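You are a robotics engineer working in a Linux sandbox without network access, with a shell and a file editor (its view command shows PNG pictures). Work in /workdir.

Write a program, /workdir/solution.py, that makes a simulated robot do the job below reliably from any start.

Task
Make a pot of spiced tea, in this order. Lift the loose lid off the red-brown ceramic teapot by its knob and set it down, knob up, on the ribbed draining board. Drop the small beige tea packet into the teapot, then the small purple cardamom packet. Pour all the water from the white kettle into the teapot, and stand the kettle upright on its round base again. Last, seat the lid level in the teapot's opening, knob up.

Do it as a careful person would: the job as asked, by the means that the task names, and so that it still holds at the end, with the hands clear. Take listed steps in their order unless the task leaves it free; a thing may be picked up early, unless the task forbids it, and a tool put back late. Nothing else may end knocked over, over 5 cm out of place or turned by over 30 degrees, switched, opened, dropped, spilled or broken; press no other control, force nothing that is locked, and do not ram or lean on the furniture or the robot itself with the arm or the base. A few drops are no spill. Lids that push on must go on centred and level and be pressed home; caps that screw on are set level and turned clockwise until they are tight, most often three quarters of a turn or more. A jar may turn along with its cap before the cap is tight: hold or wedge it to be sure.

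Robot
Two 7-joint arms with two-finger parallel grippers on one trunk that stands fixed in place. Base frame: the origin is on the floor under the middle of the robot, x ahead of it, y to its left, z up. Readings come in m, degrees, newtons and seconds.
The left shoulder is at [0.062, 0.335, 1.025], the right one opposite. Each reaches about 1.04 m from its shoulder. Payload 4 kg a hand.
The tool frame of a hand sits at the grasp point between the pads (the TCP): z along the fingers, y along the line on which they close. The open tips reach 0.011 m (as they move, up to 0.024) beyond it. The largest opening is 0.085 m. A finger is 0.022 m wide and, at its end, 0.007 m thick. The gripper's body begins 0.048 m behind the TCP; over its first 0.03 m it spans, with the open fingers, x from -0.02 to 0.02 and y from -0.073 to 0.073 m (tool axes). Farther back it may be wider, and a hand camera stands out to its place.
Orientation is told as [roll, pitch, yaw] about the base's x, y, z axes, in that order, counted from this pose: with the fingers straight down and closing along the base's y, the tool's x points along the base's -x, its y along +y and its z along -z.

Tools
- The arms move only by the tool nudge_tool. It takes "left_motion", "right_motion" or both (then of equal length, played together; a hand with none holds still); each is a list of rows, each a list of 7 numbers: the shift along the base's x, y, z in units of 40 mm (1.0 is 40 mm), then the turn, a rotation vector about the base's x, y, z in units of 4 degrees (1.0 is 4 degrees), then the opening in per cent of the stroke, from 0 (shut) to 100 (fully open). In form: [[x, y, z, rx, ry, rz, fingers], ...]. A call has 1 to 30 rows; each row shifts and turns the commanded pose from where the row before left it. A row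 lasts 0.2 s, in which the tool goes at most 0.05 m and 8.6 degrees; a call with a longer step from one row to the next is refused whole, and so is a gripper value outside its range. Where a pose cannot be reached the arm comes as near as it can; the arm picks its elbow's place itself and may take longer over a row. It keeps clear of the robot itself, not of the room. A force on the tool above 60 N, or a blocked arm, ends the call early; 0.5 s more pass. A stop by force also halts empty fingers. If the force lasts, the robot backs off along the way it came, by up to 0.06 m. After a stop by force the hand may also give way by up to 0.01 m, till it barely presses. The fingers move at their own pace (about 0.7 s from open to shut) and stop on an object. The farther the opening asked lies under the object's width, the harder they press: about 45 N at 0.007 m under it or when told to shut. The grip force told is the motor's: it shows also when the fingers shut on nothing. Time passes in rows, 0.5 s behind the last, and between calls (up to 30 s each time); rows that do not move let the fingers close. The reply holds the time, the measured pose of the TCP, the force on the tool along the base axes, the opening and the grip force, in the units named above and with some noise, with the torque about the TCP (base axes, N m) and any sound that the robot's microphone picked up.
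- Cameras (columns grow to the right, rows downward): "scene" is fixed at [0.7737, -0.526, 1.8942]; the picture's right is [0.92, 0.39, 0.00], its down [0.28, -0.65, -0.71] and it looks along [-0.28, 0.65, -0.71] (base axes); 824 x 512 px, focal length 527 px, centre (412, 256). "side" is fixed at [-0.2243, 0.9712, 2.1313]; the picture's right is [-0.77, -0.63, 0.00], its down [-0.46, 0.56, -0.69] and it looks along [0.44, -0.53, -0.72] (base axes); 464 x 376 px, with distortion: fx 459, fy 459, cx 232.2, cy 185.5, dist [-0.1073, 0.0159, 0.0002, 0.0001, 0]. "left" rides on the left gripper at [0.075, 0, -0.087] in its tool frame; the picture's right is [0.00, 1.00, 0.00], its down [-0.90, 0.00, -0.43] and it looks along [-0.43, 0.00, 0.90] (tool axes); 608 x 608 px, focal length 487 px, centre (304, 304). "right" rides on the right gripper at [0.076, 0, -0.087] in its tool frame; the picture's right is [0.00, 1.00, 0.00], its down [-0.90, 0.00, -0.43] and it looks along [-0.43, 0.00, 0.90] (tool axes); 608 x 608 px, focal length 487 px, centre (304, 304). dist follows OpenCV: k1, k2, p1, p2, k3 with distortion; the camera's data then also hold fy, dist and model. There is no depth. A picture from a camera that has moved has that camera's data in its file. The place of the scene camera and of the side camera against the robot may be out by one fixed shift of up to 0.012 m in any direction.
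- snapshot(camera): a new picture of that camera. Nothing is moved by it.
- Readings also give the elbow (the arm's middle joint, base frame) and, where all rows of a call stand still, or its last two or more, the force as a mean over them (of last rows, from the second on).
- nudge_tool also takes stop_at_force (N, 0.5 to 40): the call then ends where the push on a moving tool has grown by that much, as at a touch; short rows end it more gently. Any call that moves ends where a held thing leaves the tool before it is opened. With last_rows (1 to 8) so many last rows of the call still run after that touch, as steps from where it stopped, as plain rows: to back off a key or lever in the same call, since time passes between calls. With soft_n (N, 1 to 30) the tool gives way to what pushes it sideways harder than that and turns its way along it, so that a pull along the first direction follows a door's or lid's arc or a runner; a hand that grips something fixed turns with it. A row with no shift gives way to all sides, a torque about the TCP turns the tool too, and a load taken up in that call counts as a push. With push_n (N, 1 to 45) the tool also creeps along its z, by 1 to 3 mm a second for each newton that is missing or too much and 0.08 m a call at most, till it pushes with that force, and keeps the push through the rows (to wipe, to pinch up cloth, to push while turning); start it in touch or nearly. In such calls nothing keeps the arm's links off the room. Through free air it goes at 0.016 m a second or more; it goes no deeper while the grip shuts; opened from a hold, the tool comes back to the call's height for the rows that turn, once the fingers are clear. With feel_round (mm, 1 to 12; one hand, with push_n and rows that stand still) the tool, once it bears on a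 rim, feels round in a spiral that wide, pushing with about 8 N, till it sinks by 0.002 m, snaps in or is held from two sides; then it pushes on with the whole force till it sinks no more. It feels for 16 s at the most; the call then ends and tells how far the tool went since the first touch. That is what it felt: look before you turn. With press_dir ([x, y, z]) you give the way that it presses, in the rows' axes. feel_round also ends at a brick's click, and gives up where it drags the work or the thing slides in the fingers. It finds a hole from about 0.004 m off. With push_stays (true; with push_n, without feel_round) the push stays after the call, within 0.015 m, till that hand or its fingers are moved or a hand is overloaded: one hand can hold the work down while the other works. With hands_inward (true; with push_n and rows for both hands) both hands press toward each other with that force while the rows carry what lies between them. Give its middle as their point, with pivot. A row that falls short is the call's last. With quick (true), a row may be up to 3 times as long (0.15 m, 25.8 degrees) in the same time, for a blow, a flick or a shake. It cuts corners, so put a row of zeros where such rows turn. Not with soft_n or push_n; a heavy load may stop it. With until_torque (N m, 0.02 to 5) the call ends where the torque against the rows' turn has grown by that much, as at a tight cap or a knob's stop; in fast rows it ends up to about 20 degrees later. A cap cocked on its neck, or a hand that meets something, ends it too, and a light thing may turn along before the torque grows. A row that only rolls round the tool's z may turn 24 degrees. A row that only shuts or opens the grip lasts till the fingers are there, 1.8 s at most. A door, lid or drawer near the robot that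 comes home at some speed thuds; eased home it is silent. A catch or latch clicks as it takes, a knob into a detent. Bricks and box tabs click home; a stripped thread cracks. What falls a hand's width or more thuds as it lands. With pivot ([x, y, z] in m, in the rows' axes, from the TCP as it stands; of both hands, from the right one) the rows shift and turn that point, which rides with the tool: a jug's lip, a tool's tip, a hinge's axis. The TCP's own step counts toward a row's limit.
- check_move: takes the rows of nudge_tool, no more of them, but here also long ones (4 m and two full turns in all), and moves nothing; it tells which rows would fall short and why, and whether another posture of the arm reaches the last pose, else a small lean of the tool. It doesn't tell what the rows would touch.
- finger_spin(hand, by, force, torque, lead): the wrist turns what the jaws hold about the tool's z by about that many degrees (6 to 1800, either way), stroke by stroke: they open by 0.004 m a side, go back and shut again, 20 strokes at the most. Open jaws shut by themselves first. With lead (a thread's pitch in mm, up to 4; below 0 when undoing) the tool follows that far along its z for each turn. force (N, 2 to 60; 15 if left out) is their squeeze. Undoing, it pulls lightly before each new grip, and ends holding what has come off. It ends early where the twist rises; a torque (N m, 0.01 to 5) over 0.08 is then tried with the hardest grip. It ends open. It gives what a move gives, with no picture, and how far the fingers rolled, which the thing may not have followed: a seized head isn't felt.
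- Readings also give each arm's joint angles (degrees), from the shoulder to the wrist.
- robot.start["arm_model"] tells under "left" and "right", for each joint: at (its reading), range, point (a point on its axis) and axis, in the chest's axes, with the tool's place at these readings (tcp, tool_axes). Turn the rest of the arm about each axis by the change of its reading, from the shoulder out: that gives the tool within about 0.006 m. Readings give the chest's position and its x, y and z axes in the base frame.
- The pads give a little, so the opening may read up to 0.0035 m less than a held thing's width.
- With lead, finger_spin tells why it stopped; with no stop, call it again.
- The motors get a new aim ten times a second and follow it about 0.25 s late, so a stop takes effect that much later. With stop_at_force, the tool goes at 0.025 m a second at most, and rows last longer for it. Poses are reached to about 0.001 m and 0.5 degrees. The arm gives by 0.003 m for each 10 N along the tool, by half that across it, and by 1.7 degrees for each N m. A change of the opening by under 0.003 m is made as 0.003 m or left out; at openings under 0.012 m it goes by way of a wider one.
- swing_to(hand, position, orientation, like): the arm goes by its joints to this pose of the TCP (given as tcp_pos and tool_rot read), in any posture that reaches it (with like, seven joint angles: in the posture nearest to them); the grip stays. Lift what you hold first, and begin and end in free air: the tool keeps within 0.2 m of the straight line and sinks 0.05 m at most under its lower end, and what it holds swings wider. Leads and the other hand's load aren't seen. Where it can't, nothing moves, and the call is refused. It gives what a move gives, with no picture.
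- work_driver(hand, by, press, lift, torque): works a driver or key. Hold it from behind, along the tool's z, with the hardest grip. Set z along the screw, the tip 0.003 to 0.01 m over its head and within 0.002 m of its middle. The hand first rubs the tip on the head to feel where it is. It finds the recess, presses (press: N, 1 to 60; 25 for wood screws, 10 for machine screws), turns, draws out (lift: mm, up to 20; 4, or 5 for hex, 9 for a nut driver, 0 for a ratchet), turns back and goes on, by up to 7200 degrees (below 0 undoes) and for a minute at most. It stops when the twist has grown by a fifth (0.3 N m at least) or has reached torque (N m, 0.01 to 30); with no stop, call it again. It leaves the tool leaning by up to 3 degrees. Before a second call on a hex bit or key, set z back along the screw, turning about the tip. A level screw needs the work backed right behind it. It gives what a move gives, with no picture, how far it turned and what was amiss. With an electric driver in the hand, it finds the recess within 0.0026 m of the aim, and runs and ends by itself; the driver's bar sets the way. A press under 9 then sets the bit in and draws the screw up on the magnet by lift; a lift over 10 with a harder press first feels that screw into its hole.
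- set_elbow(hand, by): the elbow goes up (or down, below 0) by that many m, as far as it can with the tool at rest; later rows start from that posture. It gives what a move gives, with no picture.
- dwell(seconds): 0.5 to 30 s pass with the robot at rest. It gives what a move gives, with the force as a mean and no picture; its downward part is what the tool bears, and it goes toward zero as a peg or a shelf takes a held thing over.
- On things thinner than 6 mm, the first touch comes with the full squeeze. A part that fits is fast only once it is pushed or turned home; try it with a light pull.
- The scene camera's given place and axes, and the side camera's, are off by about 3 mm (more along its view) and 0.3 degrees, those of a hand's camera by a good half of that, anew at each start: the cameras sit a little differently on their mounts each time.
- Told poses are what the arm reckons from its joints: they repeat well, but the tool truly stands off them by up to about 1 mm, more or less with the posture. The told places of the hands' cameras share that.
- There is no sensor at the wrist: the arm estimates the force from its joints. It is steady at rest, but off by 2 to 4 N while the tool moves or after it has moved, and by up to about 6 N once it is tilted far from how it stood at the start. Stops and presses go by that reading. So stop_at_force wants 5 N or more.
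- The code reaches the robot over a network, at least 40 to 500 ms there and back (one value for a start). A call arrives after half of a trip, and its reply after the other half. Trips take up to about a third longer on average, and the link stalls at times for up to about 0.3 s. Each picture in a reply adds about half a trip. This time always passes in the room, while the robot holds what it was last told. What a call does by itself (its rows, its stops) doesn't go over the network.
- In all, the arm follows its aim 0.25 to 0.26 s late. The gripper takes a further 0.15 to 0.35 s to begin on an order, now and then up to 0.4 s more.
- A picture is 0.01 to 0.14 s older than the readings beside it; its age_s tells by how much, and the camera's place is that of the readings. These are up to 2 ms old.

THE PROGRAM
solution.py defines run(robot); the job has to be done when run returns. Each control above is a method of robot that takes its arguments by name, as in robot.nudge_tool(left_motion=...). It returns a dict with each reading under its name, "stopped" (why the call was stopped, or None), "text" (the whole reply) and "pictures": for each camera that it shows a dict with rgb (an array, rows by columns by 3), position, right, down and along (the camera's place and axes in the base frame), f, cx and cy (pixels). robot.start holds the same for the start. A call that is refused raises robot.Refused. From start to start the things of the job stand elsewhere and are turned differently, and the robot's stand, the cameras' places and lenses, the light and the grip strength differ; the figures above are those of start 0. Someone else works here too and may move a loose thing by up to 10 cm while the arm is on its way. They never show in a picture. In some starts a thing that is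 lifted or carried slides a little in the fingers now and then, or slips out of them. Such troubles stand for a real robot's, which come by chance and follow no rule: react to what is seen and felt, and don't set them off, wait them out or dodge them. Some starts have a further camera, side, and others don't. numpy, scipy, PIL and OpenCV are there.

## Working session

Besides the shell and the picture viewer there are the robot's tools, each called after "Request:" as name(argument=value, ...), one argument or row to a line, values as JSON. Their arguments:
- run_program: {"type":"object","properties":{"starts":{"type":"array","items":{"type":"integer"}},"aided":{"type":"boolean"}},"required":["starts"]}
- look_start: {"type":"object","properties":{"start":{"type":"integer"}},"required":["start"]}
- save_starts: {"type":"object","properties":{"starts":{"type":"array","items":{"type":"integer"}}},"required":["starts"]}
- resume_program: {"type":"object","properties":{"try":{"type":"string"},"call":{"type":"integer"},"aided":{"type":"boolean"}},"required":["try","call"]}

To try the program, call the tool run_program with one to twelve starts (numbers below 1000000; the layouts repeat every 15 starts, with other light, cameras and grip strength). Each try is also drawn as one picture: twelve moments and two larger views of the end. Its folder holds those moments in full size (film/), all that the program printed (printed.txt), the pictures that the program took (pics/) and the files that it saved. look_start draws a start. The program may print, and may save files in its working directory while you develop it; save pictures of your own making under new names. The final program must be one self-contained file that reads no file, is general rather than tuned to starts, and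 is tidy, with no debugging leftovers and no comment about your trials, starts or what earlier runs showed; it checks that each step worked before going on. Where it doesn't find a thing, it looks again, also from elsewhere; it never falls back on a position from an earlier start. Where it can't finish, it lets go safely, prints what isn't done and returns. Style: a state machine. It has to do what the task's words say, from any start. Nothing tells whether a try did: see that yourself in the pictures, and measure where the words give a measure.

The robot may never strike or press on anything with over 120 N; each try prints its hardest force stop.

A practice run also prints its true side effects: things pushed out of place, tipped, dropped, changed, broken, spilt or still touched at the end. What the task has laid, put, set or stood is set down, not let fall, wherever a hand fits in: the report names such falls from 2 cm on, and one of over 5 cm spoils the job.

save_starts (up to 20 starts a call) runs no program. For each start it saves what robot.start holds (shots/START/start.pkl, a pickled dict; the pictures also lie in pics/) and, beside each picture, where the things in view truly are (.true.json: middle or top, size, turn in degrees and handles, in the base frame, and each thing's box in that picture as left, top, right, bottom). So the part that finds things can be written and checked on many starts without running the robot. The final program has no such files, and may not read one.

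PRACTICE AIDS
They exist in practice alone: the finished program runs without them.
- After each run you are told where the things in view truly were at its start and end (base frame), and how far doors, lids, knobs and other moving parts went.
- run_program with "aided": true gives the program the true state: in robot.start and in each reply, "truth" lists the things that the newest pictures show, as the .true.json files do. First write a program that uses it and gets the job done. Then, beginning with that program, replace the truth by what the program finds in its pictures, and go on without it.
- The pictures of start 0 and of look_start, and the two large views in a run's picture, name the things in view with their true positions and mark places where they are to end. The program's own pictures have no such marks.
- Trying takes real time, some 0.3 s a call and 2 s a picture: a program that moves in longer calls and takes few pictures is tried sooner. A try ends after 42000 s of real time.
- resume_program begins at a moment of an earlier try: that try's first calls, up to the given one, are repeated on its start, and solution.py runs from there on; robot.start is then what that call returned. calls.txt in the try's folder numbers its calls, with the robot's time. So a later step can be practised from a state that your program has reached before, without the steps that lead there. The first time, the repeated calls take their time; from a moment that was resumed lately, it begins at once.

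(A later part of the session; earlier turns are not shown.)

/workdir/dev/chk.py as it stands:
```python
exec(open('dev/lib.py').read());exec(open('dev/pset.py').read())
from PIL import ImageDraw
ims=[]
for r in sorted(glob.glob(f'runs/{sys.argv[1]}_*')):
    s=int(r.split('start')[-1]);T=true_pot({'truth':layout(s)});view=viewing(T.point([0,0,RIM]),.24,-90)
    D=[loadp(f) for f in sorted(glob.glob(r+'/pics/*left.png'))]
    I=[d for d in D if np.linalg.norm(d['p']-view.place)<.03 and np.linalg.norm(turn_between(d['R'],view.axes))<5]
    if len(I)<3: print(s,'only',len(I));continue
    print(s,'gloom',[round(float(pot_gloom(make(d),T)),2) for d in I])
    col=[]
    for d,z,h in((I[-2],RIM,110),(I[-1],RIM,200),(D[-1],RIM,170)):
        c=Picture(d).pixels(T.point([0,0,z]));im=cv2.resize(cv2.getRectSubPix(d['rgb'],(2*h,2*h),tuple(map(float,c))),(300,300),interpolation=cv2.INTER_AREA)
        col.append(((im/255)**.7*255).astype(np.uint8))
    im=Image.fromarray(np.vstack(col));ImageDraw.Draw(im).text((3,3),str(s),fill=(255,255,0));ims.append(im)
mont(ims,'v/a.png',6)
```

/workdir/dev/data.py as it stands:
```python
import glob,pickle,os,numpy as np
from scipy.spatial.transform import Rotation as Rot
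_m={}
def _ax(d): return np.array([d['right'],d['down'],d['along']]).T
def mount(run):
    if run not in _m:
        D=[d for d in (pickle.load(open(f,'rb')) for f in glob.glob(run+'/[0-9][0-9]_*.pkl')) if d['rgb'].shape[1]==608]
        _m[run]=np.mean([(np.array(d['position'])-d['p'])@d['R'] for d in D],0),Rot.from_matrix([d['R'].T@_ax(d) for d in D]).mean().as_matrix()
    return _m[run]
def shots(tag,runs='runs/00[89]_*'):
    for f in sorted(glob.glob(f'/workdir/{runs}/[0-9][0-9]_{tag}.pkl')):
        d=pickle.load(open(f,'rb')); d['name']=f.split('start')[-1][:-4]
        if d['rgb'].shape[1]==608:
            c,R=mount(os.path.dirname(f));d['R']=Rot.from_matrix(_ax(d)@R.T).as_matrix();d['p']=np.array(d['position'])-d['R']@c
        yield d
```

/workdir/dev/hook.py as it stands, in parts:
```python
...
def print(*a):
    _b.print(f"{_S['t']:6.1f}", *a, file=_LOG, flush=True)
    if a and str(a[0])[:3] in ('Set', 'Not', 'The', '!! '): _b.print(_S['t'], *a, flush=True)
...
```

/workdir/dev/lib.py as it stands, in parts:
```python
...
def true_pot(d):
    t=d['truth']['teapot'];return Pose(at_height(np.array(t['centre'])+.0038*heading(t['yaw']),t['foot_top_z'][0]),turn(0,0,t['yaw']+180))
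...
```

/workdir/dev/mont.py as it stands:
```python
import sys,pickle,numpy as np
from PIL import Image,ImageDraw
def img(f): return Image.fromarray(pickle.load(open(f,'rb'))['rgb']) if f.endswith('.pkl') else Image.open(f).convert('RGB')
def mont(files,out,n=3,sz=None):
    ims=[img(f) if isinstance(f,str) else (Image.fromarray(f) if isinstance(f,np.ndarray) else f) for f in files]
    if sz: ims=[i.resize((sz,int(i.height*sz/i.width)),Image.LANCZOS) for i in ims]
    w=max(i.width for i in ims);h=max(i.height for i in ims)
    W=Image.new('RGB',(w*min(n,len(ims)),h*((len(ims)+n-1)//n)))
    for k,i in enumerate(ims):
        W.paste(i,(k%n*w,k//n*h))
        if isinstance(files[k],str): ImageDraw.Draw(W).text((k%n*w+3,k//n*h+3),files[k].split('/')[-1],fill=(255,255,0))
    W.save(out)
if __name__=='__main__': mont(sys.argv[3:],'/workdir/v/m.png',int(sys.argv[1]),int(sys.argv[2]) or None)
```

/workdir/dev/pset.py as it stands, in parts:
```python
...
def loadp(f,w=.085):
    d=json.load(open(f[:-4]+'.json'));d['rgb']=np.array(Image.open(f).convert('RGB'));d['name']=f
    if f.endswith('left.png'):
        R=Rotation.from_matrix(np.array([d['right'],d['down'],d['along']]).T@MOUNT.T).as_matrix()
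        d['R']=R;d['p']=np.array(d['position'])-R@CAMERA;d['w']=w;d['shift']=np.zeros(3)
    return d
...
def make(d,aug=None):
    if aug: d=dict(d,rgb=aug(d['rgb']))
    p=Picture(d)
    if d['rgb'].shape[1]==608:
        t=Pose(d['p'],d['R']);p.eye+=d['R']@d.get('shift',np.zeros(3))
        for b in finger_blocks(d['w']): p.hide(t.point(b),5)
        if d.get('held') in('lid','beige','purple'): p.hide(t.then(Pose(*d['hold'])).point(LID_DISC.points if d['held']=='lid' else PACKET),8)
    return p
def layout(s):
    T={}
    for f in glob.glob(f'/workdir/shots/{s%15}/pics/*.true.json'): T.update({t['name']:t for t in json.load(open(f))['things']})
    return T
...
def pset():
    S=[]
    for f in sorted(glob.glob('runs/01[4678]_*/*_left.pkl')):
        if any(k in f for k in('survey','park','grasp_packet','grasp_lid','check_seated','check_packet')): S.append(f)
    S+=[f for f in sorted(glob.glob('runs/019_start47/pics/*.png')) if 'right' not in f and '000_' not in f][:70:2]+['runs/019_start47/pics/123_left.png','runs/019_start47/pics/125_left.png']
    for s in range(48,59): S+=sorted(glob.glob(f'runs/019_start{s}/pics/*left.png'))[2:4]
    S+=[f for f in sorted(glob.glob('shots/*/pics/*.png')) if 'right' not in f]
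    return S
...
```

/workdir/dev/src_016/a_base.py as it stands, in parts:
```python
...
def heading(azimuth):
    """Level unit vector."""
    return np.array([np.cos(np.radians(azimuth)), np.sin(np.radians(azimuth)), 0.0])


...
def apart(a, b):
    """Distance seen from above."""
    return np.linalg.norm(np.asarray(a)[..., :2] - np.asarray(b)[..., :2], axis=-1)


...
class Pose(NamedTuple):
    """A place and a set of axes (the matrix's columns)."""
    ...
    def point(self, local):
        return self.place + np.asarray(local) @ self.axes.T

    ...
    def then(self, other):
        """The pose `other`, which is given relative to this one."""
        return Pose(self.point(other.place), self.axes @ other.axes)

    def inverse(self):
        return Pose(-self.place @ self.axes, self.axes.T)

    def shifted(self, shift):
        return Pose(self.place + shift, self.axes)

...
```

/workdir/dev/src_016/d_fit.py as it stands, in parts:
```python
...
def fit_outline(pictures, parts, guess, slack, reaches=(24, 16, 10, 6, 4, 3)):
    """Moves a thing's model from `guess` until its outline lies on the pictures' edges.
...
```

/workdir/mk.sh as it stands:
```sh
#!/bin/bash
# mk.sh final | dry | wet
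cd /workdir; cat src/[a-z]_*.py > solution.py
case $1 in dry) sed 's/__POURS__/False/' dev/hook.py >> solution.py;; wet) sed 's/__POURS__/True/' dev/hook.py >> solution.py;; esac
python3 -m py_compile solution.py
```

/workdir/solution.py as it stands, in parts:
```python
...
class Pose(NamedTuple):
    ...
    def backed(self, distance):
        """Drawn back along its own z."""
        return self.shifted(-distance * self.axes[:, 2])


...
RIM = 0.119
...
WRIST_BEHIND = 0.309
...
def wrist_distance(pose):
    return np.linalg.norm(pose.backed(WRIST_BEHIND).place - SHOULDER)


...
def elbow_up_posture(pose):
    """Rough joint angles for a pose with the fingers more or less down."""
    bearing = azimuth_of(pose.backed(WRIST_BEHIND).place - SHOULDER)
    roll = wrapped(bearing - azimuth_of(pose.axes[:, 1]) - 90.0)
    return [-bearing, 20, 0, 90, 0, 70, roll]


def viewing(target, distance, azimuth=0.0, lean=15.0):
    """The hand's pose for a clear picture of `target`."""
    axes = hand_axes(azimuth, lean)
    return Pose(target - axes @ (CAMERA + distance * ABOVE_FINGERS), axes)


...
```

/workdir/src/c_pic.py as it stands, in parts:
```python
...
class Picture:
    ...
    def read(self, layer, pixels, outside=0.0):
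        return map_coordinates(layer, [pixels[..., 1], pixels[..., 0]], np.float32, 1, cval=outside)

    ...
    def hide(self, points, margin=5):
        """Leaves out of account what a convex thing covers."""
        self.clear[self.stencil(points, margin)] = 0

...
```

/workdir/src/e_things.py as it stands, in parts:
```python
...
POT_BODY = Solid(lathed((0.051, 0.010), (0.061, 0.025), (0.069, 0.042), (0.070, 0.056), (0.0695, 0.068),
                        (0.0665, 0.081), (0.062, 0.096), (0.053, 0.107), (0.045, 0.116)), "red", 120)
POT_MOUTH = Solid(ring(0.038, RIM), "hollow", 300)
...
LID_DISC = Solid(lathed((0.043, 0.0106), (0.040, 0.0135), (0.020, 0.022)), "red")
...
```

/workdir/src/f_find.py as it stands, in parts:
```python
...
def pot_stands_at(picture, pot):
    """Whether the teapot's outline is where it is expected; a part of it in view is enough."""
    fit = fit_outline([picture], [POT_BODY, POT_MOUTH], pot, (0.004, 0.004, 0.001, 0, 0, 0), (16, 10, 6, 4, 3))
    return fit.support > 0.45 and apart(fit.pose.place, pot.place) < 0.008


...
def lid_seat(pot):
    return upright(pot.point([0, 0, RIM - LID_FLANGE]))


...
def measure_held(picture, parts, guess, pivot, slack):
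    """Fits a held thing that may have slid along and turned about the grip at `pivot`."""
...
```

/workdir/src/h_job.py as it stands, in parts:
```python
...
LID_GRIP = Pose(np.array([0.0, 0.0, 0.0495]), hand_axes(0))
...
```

```bash
cd /workdir && cat src/i_job.py
```

```text
# ---------------------------------------------------------------------------- the job


class State(Enum):
    SURVEY = "look round"
    GRASP_LID = "take the lid by its knob"
    PARK_LID = "set the lid on the draining board"
    CHECK_PARKED_LID = "check the lid on the draining board"
    GRASP_PACKET = "take a packet"
    DROP_PACKET = "drop the packet into the teapot"
    CHECK_PACKET = "check the packet in the teapot"
    GRASP_KETTLE = "take the kettle"
    POUR = "pour the water"
    STAND_KETTLE = "stand the kettle on its base"
    CHECK_KETTLE = "check the kettle on its base"
    CHECK_WATER = "check the water in the teapot"
    SEAT_LID = "seat the lid in the teapot"
    CHECK_SEATED_LID = "check the lid in the teapot"
    WITHDRAW = "take the hand away"


class Goal(NamedTuple):
    words: str
    thing: str
    grasp: State
    carry: State


LID_OFF = Goal("the lid set down on the draining board", "lid", State.GRASP_LID, State.PARK_LID)
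TEA_IN = Goal("the tea packet in the teapot", "beige", State.GRASP_PACKET, State.DROP_PACKET)
SPICE_IN = Goal("the cardamom packet in the teapot", "purple", State.GRASP_PACKET, State.DROP_PACKET)
WATER_IN = Goal("the water poured into the teapot", "kettle", State.GRASP_KETTLE, State.POUR)
KETTLE_BACK = Goal("the kettle back on its base", "kettle", State.GRASP_KETTLE, State.STAND_KETTLE)
LID_ON = Goal("the lid seated in the teapot", "lid", State.GRASP_LID, State.SEAT_LID)

HELD_WIDTHS = {"lid": (0.014, 0.024), "beige": (0.044, 0.068), "purple": (0.044, 0.068), "kettle": (0.019, 0.036)}
TRIES_PER_STATE = 8


class Job:
    """The state machine: each State is a method that returns the next one or raises Setback."""

    def __init__(self, robot):
        self.arm = Arm(robot)
        self.goals = [LID_OFF, TEA_IN, SPICE_IN, WATER_IN, KETTLE_BACK, LID_ON]
        self.unseen = []         # goals that were worked through, but whose result no picture shows
        self.known = {}          # where each thing was last seen
        self.pot_afar = {}       # where each fixed camera saw the teapot at that time
        self.held = None         # the name of the thing in the hand
        self.hold = None         # its pose in the tool's frame
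        self.seat = None         # the kettle's pose in the middle of its base
        self.side = None         # the azimuth toward which the kettle is tilted

    def run(self):
        state, tries = State.SURVEY, Counter()
        while state:
            tries[state, len(self.goals)] += 1
            if tries[state, len(self.goals)] > TRIES_PER_STATE:
                self.give_up()
                break
            try:
                state = getattr(self, state.name.lower())()
            except Setback as setback:
                print(f"Setback while trying to {state.value}: {setback}")
                state = self.recover(state)
        for goal in self.unseen:
            print(f"Not confirmed by a picture: {goal.words}")
        for goal in self.goals:
            print(f"Not done: {goal.words}")
        if not self.goals and not self.unseen:
            print("The tea is made.")

    def due(self):
        """The state that the first open goal asks for."""
        if not self.goals:
            return State.WITHDRAW
        return self.goals[0].carry if self.held else self.goals[0].grasp

    def goal_reached(self):
        self.goals.pop(0)
        return self.due()

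    # ---- seeing

    def see(self, name, picture):
        """Looks for a thing in a picture."""
        if name == "ribs":
            return find_ribs(picture)
        if name in ("beige", "purple"):
            return find_packet(picture, name)
        pot = find_pot(picture, self.known.get("teapot"))
        if name == "teapot":
            return pot
        if pot is None or pot_is_open(picture, pot):
            return find_lid(picture)
        return find_lid_on_pot(picture, pot) or find_lid(picture) or lid_seat(pot)

    def look(self):
        """A picture from the hand, in which a held lid or packet is measured and then left out."""
        picture = self.arm.look()
        if self.held:
            self.check_grip()
            part = LID_DISC if self.held == "lid" else Solid(PACKET, self.held)
            slack = (0.003, 0.002, 0.005, 3, 3, 0) if self.held == "lid" else (0.005, 0.005, 0.004, 6, 6, 6)
            fit = measure_held(picture, [part], self.carried(), self.arm.pose.place, slack)
            if fit.support > 0.6:
                self.hold = self.arm.pose.inverse().then(fit.pose)
            picture.hide(self.carried().point(part.points), 8)
        return picture

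    def locate(self, name):
        """Where a thing is: where it was last seen, else where a search finds it."""
        if self.known.get(name) is None:
            self.known[name] = self.search(name)
        if self.known[name] is None:
            raise Setback(f"{name}: found nowhere")
        return self.known[name]

    def search(self, name):
        first = "counter" if name == "teapot" or (name == "lid" and LID_OFF in self.goals) else "board"
        for view in sorted(OVERVIEWS, key=lambda view: view != first):
            self.arm.travel(OVERVIEWS[view])
            found = self.see(name, self.look())
            if found is not None:
                return found
        cameras = self.arm.fixed_cameras if name in ("teapot", "lid") else []  # too coarse for the rest
        sightings = (self.see(name, self.arm.picture(camera)) for camera in cameras)
        return next((found for found in sightings if found is not None), None)

    def confirm(self, name, picture, tolerance):
        """Takes a thing's place from a new picture; it has to be about where it was."""
        before, now = self.known[name], self.see(name, picture)
        self.known[name] = now
        if now is None:
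            raise Setback(f"{name}: not where it was")
        if apart(before.place, now.place) > tolerance:
            raise Setback(f"{name}: moved by {apart(before.place, now.place):.3f} m")
        return now

    def look_into_pot(self):
        """A picture straight down into the teapot, with the wrist leaning away from the wall cupboard."""
        self.arm.travel(viewing(self.locate("teapot").point([0, 0, RIM]), 0.24))
        picture = self.look()
        self.confirm("teapot", picture, 0.05)
        return picture

    def check_pot_below(self):
        """Makes sure, with the hand close over it, that the teapot is still there."""
        if not pot_stands_at(self.look(), self.known["teapot"]):
            raise Setback("teapot: not under the hand")

    def pot_from_afar(self, within=0.035):
        """Where the fixed cameras see the teapot, if that is near where the hand saw it."""
        known, sightings = self.known["teapot"], {}
        for camera in self.arm.fixed_cameras:
            picture = self.arm.picture(camera)
            if self.held:
                picture.hide(self.carried().point(KETTLE_BODY.points))
            sightings[camera] = find_pot(picture, self.pot_afar.get(camera, known))
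        return {camera: pot for camera, pot in sightings.items() if pot and apart(pot.place, known.place) < within}

    def pot_has_moved(self):
        shifts = [apart(pot.place, self.pot_afar[camera].place)
                  for camera, pot in self.pot_from_afar(within=0.14).items() if camera in self.pot_afar]
        return min(shifts, default=0.0) > 0.012

    def look_at_kettle(self):
        self.arm.grip(STROKE)
        for view in WALL_VIEWS:
            self.arm.travel(view, LEVEL_HAND_POSTURE)
            picture = self.look()
            kettle = self.seat and find_kettle([picture], [self.known.get("kettle") or self.seat], lean=3)
            kettle = kettle or find_kettle([picture], search_kettle(picture), lean=3 if self.seat else 0)
            if kettle is not None:
                return kettle
        raise Setback("kettle: found nowhere")

    def measure_kettle(self):
        """Finds from its handle how the kettle hangs in the hand."""
        self.check_grip()
        picture, tool = self.arm.picture(), self.arm.pose
        fits = [measure_held(picture, HANDLE_CLOSE_UP, tool.then(hold), tool.place, (0.001, 0.004, 0.003, 3, 2, 3))
                for hold in [self.hold, *likely_holds(self.arm.width)]]
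        fit = max(fits, key=lambda fit: fit.support)
        if fit.support > 0.6:
            self.hold = tool.inverse().then(fit.pose)

    # ---- handling

    def holding(self):
        low, high = HELD_WIDTHS.get(self.held, (0.0, 0.0))
        kept_apart = self.arm.grip_force > 2.0 or self.arm.width - self.arm.opening > 0.0015
        return kept_apart and low < self.arm.width < high

    def check_grip(self):
        if not self.holding():
            raise Setback(f"{self.held}: not in the fingers")

    def carried(self):
        """The held thing's pose."""
        return self.arm.pose.then(self.hold)

    def tool_for(self, pose):
        """The tool's pose that brings the held thing to `pose`."""
        return pose.then(self.hold.inverse())

    def take(self, name, grip, opening):
        """Goes the last way to `grip` and closes on the thing."""
        if self.arm.feel(grip, 20, pace=0.005) > 0.004 and self.arm.feel(grip, 20) > 0.004:
            raise Setback(f"{name}: something is in the way of the fingers")
        self.arm.grip(opening)
        self.held, self.hold = name, self.arm.pose.inverse().then(self.known.pop(name))
        self.check_grip()

    def lower_onto(self, pose, force):
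        """Lowers the held thing until it bears; returns whether that is as low as `pose`."""
        self.arm.move(self.tool_for(pose.shifted(0.014 * UP)), pace=0.012)
        goal = self.tool_for(pose.shifted(-0.004 * UP))
        bears_low = self.arm.feel(goal, force) < 0.0065 or self.arm.feel(goal, force) < 0.009
        self.check_grip()
        return bears_low

    def release(self, opening):
        self.arm.grip(opening)
        self.held = None

    def clutter(self, but=None):
        """Points on the loose things whose places are known."""
        shapes = {"teapot": np.vstack([POT_BODY.points, POT_SPOUT, POT_HANDLE, POT_SPOUT * (-1, 1, 1)]),
                  "lid": np.vstack([LID_DISC.points, LID_KNOB.points]), "beige": PACKET, "purple": PACKET}
        return np.vstack([np.zeros(3)] + [self.known[name].point(points) for name, points in shapes.items()
                                          if name != but and self.known.get(name) is not None])

    def free_spot(self):
        """A place well within the ribs, in easy reach and clear of the other things."""
        ribs, clutter = self.locate("ribs"), self.clutter()
        low, high = ribs.min(axis=0)[0], ribs.max(axis=0)[0]

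        def merit(spot):
            room, depth = apart(clutter, spot).min(), depth_within(ribs, spot)
            return (min(room, 0.11) + 3 * min(room, 0.06) + 3 * min(depth, 0.06) + 0.2 * depth
                    - 0.05 * apart(spot, SHOULDER) - 2 * max(0, apart(spot, SHOULDER) - 0.58))
        return max(box(np.arange(low[0], high[0], 0.01), np.arange(low[1], high[1], 0.01), [BOARD]), key=merit)

    def set_on_ribs(self):
        """Sets the held lid or packet down on a free part of the draining board."""
        name = self.held
        azimuth = azimuth_of(hand_axes(0) @ self.hold.axes[:, 0])
        places = (self.carried().place, self.free_spot() - 0.05 * heading(0))
        self.arm.move(*(drawn_in(self.tool_for(upright(at_height(place, COUNTER + RIM + 0.03), azimuth)))
                        for place in places))
        picture = self.look()
        for packet in {"beige", "purple"} - {name}:
            self.known[packet] = self.see(packet, picture) or self.known.get(packet)
        rest = upright(self.free_spot() + (0.0 if name == "lid" else PACKET_THICKNESS / 2) * UP, azimuth)
        self.arm.move(self.tool_for(rest.shifted(0.04 * UP)))
        self.look()
        if not self.lower_onto(rest, 8):
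            self.known["beige"] = self.known["purple"] = None
            raise Setback(f"{name}: something lies under it")
        self.known[name] = self.carried()
        self.release(self.arm.width + 0.03)
        self.arm.move(drawn_in(self.arm.pose.backed(0.10)))

    def packet_side(self, name):
        """The azimuth from which the hand has the most room at a packet."""
        packet, ribs, clutter = self.known[name], self.locate("ribs"), self.clutter(but=name)

        def crowding(azimuth):
            grip, width = packet_grip(packet, BOARD, azimuth)
            flanks = grip.point(hand_flanks(width))
            room = np.linalg.norm(flanks[:, None] - clutter, axis=2).min()
            overhang = np.mean([max(0.0, -depth_within(ribs, point)) for point in flanks])
            roll = abs(elbow_up_posture(grip)[6])
            return ((not within_reach(grip)) + (not within_reach(grip.backed(0.05))) + (roll > 150)
                    + 10 * max(0.0, 0.025 - room) + overhang + 1e-4 * roll)
        return min(azimuth_of(packet.axes[:, 0]) + np.arange(0, 360, 90), key=crowding)

    def level_under(self, packet):
        off_board = depth_within(self.known["ribs"], packet.place) < -0.045
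        return COUNTER if off_board and packet.place[2] - PACKET_THICKNESS / 2 < BOARD - 0.0045 else BOARD

    def carry_kettle(self, poses, spin=4.0):
        self.arm.move(*map(self.tool_for, poses), pace=0.025, spin=spin)
        self.measure_kettle()

    def tilt_kettle(self, tilts, spin):
        self.carry_kettle([pouring(self.known["teapot"], self.side, tilt) for tilt in tilts], spin)

    def right_kettle(self):
        """Takes a tilted kettle back along the pouring path."""
        now = np.degrees(np.arccos(self.carried().axes[2, 2]))
        if now > 25:
            self.tilt_kettle([tilt for tilt in POUR_PATH[::-1, 0] if tilt < now - 2], spin=3)

    # ---- the states

    def survey(self):
        self.arm.grip(STROKE)
        calibrated = False
        for view, names in (("board", ("ribs", "beige", "purple")), ("counter", ("teapot", "lid"))):
            self.arm.travel(OVERVIEWS[view])
            calibrated = calibrated or self.arm.calibrate()
            picture = self.look()
            self.known.update({name: self.see(name, picture) for name in names})
        for name in ("ribs", "beige", "purple", "teapot"):
            self.locate(name)
        return self.due()

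    def grasp_lid(self):
        lid = upright(self.locate("lid").place)
        self.arm.grip(0.05)
        self.arm.travel(lid.then(LID_GRIP).backed(0.10))
        lid = upright(self.confirm("lid", self.look(), 0.03).place)
        self.arm.move(drawn_in(lid.then(LID_GRIP).backed(0.035)))
        lid = self.known["lid"] = upright(self.confirm("lid", self.look(), 0.008).place)
        self.take("lid", lid.then(LID_GRIP), 0.0)
        self.arm.move(drawn_in(self.arm.pose.backed(0.04)), pace=0.015)
        self.look()
        return self.due()

    def park_lid(self):
        self.set_on_ribs()
        return State.CHECK_PARKED_LID

    def check_parked_lid(self):
        self.known["lid"] = find_lid(self.look())
        if depth_within(self.known["ribs"], self.locate("lid").place) < 0.0:
            return State.GRASP_LID
        return self.goal_reached()

    def grasp_packet(self):
        name = self.goals[0].thing
        packet = self.locate(name)
        side = self.packet_side(name)
        grip, width = packet_grip(packet, BOARD, side)
        self.arm.grip(width + 0.02)
        self.arm.travel(grip.backed(0.11).shifted(0.05 * UP))
        grip, _ = packet_grip(self.confirm(name, self.look(), 0.02), BOARD, side)
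        self.arm.move(drawn_in(grip.backed(0.045)))
        packet = self.confirm(name, self.look(), 0.008)
        grip, seen_width = packet_grip(packet, self.level_under(packet), side)
        if seen_width != width:
            raise Setback(f"{name}: turned")
        self.take(name, grip, width - 0.003)
        self.arm.move(drawn_in(grip.backed(0.06)), pace=0.02)
        self.look()
        return self.due()

    def drop_packet(self):
        mouth = self.locate("teapot").point([0, 0, RIM])
        self.arm.travel(Pose(mouth + 0.145 * UP + 0.03 * heading(90), hand_axes(-90)))
        mouth = self.confirm("teapot", self.look(), 0.03).point([0, 0, RIM])
        self.arm.move(dipping(mouth, self.hold, -0.025))
        self.check_pot_below()
        self.arm.move(dipping(mouth, self.hold, -0.012), pace=0.012)
        dipped = dipping(mouth, self.hold, 0.012)
        if self.arm.feel(dipped, 8, pace=0.005) > 0.006 and self.arm.feel(dipped, 8) > 0.006:
            raise Setback("the packet does not go into the opening")
        self.check_grip()
        self.release(self.arm.width + 0.015)
        self.arm.move(self.arm.pose.shifted(0.05 * UP))
        return State.CHECK_PACKET

    def check_packet(self):
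        name = self.goals[0].thing
        if not packet_in_pot(self.look_into_pot(), self.known["teapot"], name):
            self.known[name] = self.search(name)
            if self.known[name] is not None:
                return State.GRASP_PACKET
            self.unseen.append(self.goals[0])
            self.look_into_pot()
        self.pot_afar = self.pot_from_afar()
        return self.goal_reached()

    def grasp_kettle(self):
        kettle = self.look_at_kettle()
        self.arm.grip(0.047)
        self.arm.travel(kettle.then(HANDLE_GRIP).backed(0.10), LEVEL_HAND_POSTURE)
        self.known["kettle"] = near = find_kettle([self.look()], [kettle])
        if near is None or apart(near.place, kettle.place) > 0.012:
            raise Setback("kettle: not where it was")
        grip = near.then(HANDLE_GRIP)
        self.arm.move(grip.backed(0.04), pace=0.02)
        self.take("kettle", grip, 0.0)
        self.seat = self.seat or near
        self.arm.move(grip.shifted(0.05 * UP), pace=0.008)
        self.measure_kettle()
        return self.due()

    def pour(self):
        self.right_kettle()
        height = self.carried().place[2]
        self.carry_kettle([pose for pose in way_out(self.seat) if pose.place[2] > height - 0.02])
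        self.side = pouring_side(self.known["teapot"])
        self.tilt_kettle([15], spin=4.0)
        self.hold = HANDLE_GRIP.inverse()  # tilted further, the kettle's weight takes the sag out of the hold
        for tilts, spin in POUR_STAGES:
            if tilts[0] < 70 and self.pot_has_moved():
                print("The teapot has moved: the kettle goes back until the hand has seen it again.")
                return State.STAND_KETTLE
            self.tilt_kettle(tilts, spin)
        self.arm.dwell(2.0)
        self.check_grip()
        return self.goal_reached()

    def stand_kettle(self):
        self.right_kettle()
        height = self.carried().place[2]
        self.carry_kettle([pose for pose in way_out(self.seat)[:0:-1] if pose.place[2] < height + 0.04])
        for height in (0.05, 0.025):
            rest = self.known["kettle"] = resting(self.seat, self.hold)
            self.carry_kettle([rest.shifted(height * UP)])
        self.lower_onto(rest, 15)
        self.release(0.047)
        untwisted = Pose(self.arm.pose.place, rest.then(HANDLE_GRIP).axes)
        self.arm.move(untwisted.backed(0.02), untwisted.backed(0.10), pace=0.02)
        return State.CHECK_KETTLE

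    def check_kettle(self):
        kettle = self.look_at_kettle()
        if apart(kettle.place, self.seat.place) > 0.009 or kettle.axes[2, 2] < np.cos(np.radians(2.5)):
            return State.GRASP_KETTLE
        return State.CHECK_WATER

    def check_water(self):
        wet = water_in_pot(self.look_into_pot(), self.known["teapot"])
        if WATER_IN in self.goals:
            self.pot_afar = self.pot_from_afar()
            return self.due()
        if not wet:
            self.unseen.append(WATER_IN)
        return self.goal_reached()

    def seat_lid(self):
        hover = lid_seat(self.locate("teapot")).shifted(0.085 * UP - 0.045 * heading(0))
        self.arm.move(drawn_in(self.tool_for(upright(at_height(self.arm.pose.place, hover.place[2])))),
                      self.tool_for(hover))
        seat = lid_seat(self.confirm("teapot", self.look(), 0.025))
        self.arm.move(self.tool_for(seat.shifted(0.03 * UP)), pace=0.02)
        if not self.lower_onto(seat, 8):
            raise Setback("the lid does not go into the opening")
        self.check_pot_below()
        self.known["lid"] = seat
        self.release(0.05)
        self.arm.move(self.arm.pose.backed(0.10))
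        return State.CHECK_SEATED_LID

    def check_seated_lid(self):
        self.arm.travel(lid_seat(self.locate("teapot")).then(LID_GRIP).backed(0.10))
        picture = self.look()
        pot = self.confirm("teapot", picture, 0.03)
        lid = find_lid_on_pot(picture, pot)
        if lid is None or apart(lid.place, pot.place) > 0.006:
            self.known["lid"] = None
            return State.GRASP_LID
        return self.goal_reached()

    def withdraw(self):
        self.arm.grip(STROKE)
        self.arm.travel(OVERVIEWS["near counter"])

    # ---- trouble

    def recover(self, state):
        """Gets the hand into free air and tells the state to go on with."""
        with suppress(Setback):
            self.arm.dwell(0.5)
            if not self.holding():
                self.release(max(self.arm.opening, 0.047))
                self.arm.move(drawn_in(self.arm.pose.backed(0.08)), pace=0.02)
            elif self.held != "kettle":
                self.arm.move(drawn_in(self.arm.pose.shifted(0.03 * UP)), pace=0.015)
        if state is State.SURVEY or state.name.startswith("CHECK"):
            return state
        if state is State.DROP_PACKET and not self.held:
            return State.CHECK_PACKET
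        if state is State.STAND_KETTLE:
            return state if self.held else State.CHECK_KETTLE
        return self.due()

    def give_up(self):
        """Sets down what the hand holds and takes the hand away."""
        for _ in range(TRIES_PER_STATE):
            try:
                if self.held == "kettle":
                    self.stand_kettle()
                elif self.held:
                    self.set_on_ribs()
                self.withdraw()
                return
            except Setback:
                self.recover(State.WITHDRAW)


def run(robot):
    Job(robot).run()
```

```bash
cd /workdir && cat > dev/t67.py <<'EOF'
exec(open('dev/lib.py').read());exec(open('dev/pset.py').read())
rng=np.random.default_rng(0)
good={};bad={}
cases=[]
for r in sorted(glob.glob('runs/025_*')+glob.glob('runs/031_*')):
    s=int(r.split('start')[-1]);T=true_pot({'truth':layout(s)});G=lid_seat(T).then(LID_GRIP)
    D=[loadp(f,.02) for f in sorted(glob.glob(r+'/pics/*left.png'))[-5:]]
    for d in D:
        if np.linalg.norm(d['p']-G.place)>.012: continue
        p=make(d);t=Pose(d['p'],d['R']);g=t.then(LID_GRIP.inverse())
        f=measure_held(p,[LID_DISC],g,t.place,(0.003,0.002,0.005,3,3,0));p.hide((f.pose if f.support>.6 else g).point(LID_DISC.points),8)
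        cases.append((s,p,T))
for zs in (0.001,0.003):
  print('zs',zs)
  for sh in (0,.015,.02,.03,.05,.08,.1):
    res=[]
    for s,p,T in cases:
        for a in ([0] if sh==0 else range(0,360,45)):
            E=T.shifted(sh*heading(a))
            f=fit_outline([p],[POT_BODY,POT_MOUTH],E,(0.004,0.004,zs,0,0,0),(16,10,6,4,3))
            res.append((f.support,apart(f.pose.place,E.place)))
    res=np.array(res)
    print(sh,len(res),'support min/med/max',res[:,0].min().round(2),np.median(res[:,0]).round(2),res[:,0].max().round(2),'shift max',res[:,1].max().round(4),
      'pass',[int(((res[:,0]>t)&(res[:,1]<.008)).sum()) for t in (.3,.35,.4,.45)])
EOF
python3 dev/t67.py
```

```text
zs 0.001
0 25 support min/med/max 0.45 0.69 0.86 shift max 0.0036 pass [25, 25, 25, 25]
0.015 200 support min/med/max 0.04 0.18 0.37 shift max 0.012 pass [2, 0, 0, 0]
0.02 200 support min/med/max 0.02 0.14 0.29 shift max 0.0114 pass [0, 0, 0, 0]
0.03 200 support min/med/max 0.01 0.09 0.25 shift max 0.0088 pass [0, 0, 0, 0]
0.05 200 support min/med/max 0.01 0.07 0.39 shift max 0.0094 pass [2, 1, 0, 0]
0.08 200 support min/med/max 0.0 0.07 0.67 shift max 0.0093 pass [17, 15, 12, 8]
0.1 200 support min/med/max 0.0 0.09 0.78 shift max 0.0141 pass [15, 10, 8, 4]
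zs 0.003
0 25 support min/med/max 0.65 0.73 0.89 shift max 0.0033 pass [25, 25, 25, 25]
0.015 200 support min/med/max 0.05 0.19 0.81 shift max 0.013 pass [2, 1, 0, 0]
0.02 200 support min/med/max 0.02 0.14 0.31 shift max 0.0105 pass [1, 0, 0, 0]
0.03 200 support min/med/max 0.02 0.09 0.24 shift max 0.0075 pass [0, 0, 0, 0]
0.05 200 support min/med/max 0.01 0.07 0.43 shift max 0.0093 pass [1, 1, 1, 0]
0.08 200 support min/med/max 0.0 0.08 0.73 shift max 0.0107 pass [18, 14, 12, 8]
0.1 200 support min/med/max 0.0 0.09 0.78 shift max 0.0107 pass [18, 11, 10, 7]
```

```bash
cd /workdir && sed -i 's/pot, (0.004, 0.004, 0.001, 0, 0, 0), (16, 10, 6, 4, 3))/pot, (0.004, 0.004, 0.003, 0, 0, 0), (16, 10, 6, 4, 3))/' src/f_find.py && grep -n "0.004, 0.004, 0.003" src/f_find.py && sed -i 's/,.24,-90)/,.24)/' dev/chk.py && ./mk.sh final && awk 'length>120' solution.py | wc -l && diff solution.py dev/final_031.py; md5sum solution.py; python3 -m pyflakes solution.py 2>&1 | head
```

```text
70:    fit = fit_outline([picture], [POT_BODY, POT_MOUTH], pot, (0.004, 0.004, 0.003, 0, 0, 0), (16, 10, 6, 4, 3))
0
412c412
<     fit = fit_outline([picture], [POT_BODY, POT_MOUTH], pot, (0.004, 0.004, 0.003, 0, 0, 0), (16, 10, 6, 4, 3))
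---
>     fit = fit_outline([picture], [POT_BODY, POT_MOUTH], pot, (0.004, 0.004, 0.001, 0, 0, 0), (16, 10, 6, 4, 3))
665,667d664
<         for line in reply.get("text", "").splitlines():
<             if "leant on" in line:
<                 print(f"Contact during {control}: {line}")
978,979c975
<         """A picture straight down into the teapot, with the wrist leaning away from the wall cupboard."""
<         self.arm.travel(viewing(self.locate("teapot").point([0, 0, RIM]), 0.24))
---
>         self.arm.travel(viewing(self.locate("teapot").point([0, 0, RIM]), 0.24, -90))
80cd842c389d3b67594eff624c2450ba  solution.py
python3.13: No module named pyflakes
```

```bash
cd /workdir && cat > dev/t68.py <<'EOF'
exec(open('dev/lib.py').read());exec(open('dev/pset.py').read())
for s in range(15):
    T=true_pot({'truth':layout(s)});v=viewing(T.point([0,0,RIM]),.24)
    print(s,T.place.round(3),'tcp',v.place.round(3),'wrist',v.backed(WRIST_BEHIND).place.round(3),round(wrist_distance(v),3),np.round(elbow_up_posture(v)))
EOF
python3 dev/t68.py; cp solution.py dev/final_next.py
```

```text
0 [0.4 0.5 0.9] tcp [0.3 0.5 1.2] wrist [0.3 0.5 1.5] 0.507 [-39.  20.   0.  90.   0.  70.  39.]
1 [0.5 0.5 0.9] tcp [0.4 0.5 1.2] wrist [0.3 0.5 1.5] 0.528 [-25.  20.   0.  90.   0.  70.  25.]
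2 [0.5 0.4 0.9] tcp [0.4 0.4 1.2] wrist [0.3 0.4 1.5] 0.517 [-14.  20.   0.  90.   0.  70.  14.]
3 [0.4 0.4 0.9] tcp [0.3 0.4 1.2] wrist [0.2 0.4 1.5] 0.476 [-27.  20.   0.  90.   0.  70.  27.]
4 [0.4 0.4 0.9] tcp [0.4 0.4 1.2] wrist [0.3 0.4 1.5] 0.493 [-21.  20.   0.  90.   0.  70.  21.]
5 [0.4 0.4 0.9] tcp [0.3 0.4 1.2] wrist [0.3 0.4 1.5] 0.495 [-28.  20.   0.  90.   0.  70.  28.]
6 [0.4 0.5 0.9] tcp [0.4 0.5 1.2] wrist [0.3 0.5 1.5] 0.511 [-29.  20.   0.  90.   0.  70.  29.]
7 [0.4 0.4 0.9] tcp [0.4 0.4 1.2] wrist [0.3 0.4 1.5] 0.494 [-6. 20.  0. 90.  0. 70.  6.]
8 [0.5 0.4 0.9] tcp [0.4 0.4 1.2] wrist [0.3 0.4 1.5] 0.521 [-17.  20.   0.  90.   0.  70.  17.]
9 [0.4 0.4 0.9] tcp [0.3 0.4 1.2] wrist [0.2 0.4 1.5] 0.475 [-8. 20.  0. 90.  0. 70.  8.]
10 [0.4 0.5 0.9] tcp [0.4 0.5 1.2] wrist [0.3 0.5 1.5] 0.514 [-26.  20.   0.  90.   0.  70.  26.]
11 [0.5 0.5 0.9] tcp [0.4 0.5 1.2] wrist [0.4 0.5 1.5] 0.551 [-29.  20.   0.  90.   0.  70.  29.]
12 [0.5 0.4 0.9] tcp [0.4 0.4 1.2] wrist [0.3 0.4 1.5] 0.522 [-20.  20.   0.  90.   0.  70.  20.]
13 [0.3 0.4 0.9] tcp [0.3 0.4 1.2] wrist [0.2 0.4 1.5] 0.473 [-31.  20.   0.  90.   0.  70.  31.]
14 [0.4 0.5 0.9] tcp [0.3 0.5 1.2] wrist [0.3 0.5 1.5] 0.497 [-36.  20.   0.  90.   0.  70.  36.]
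```

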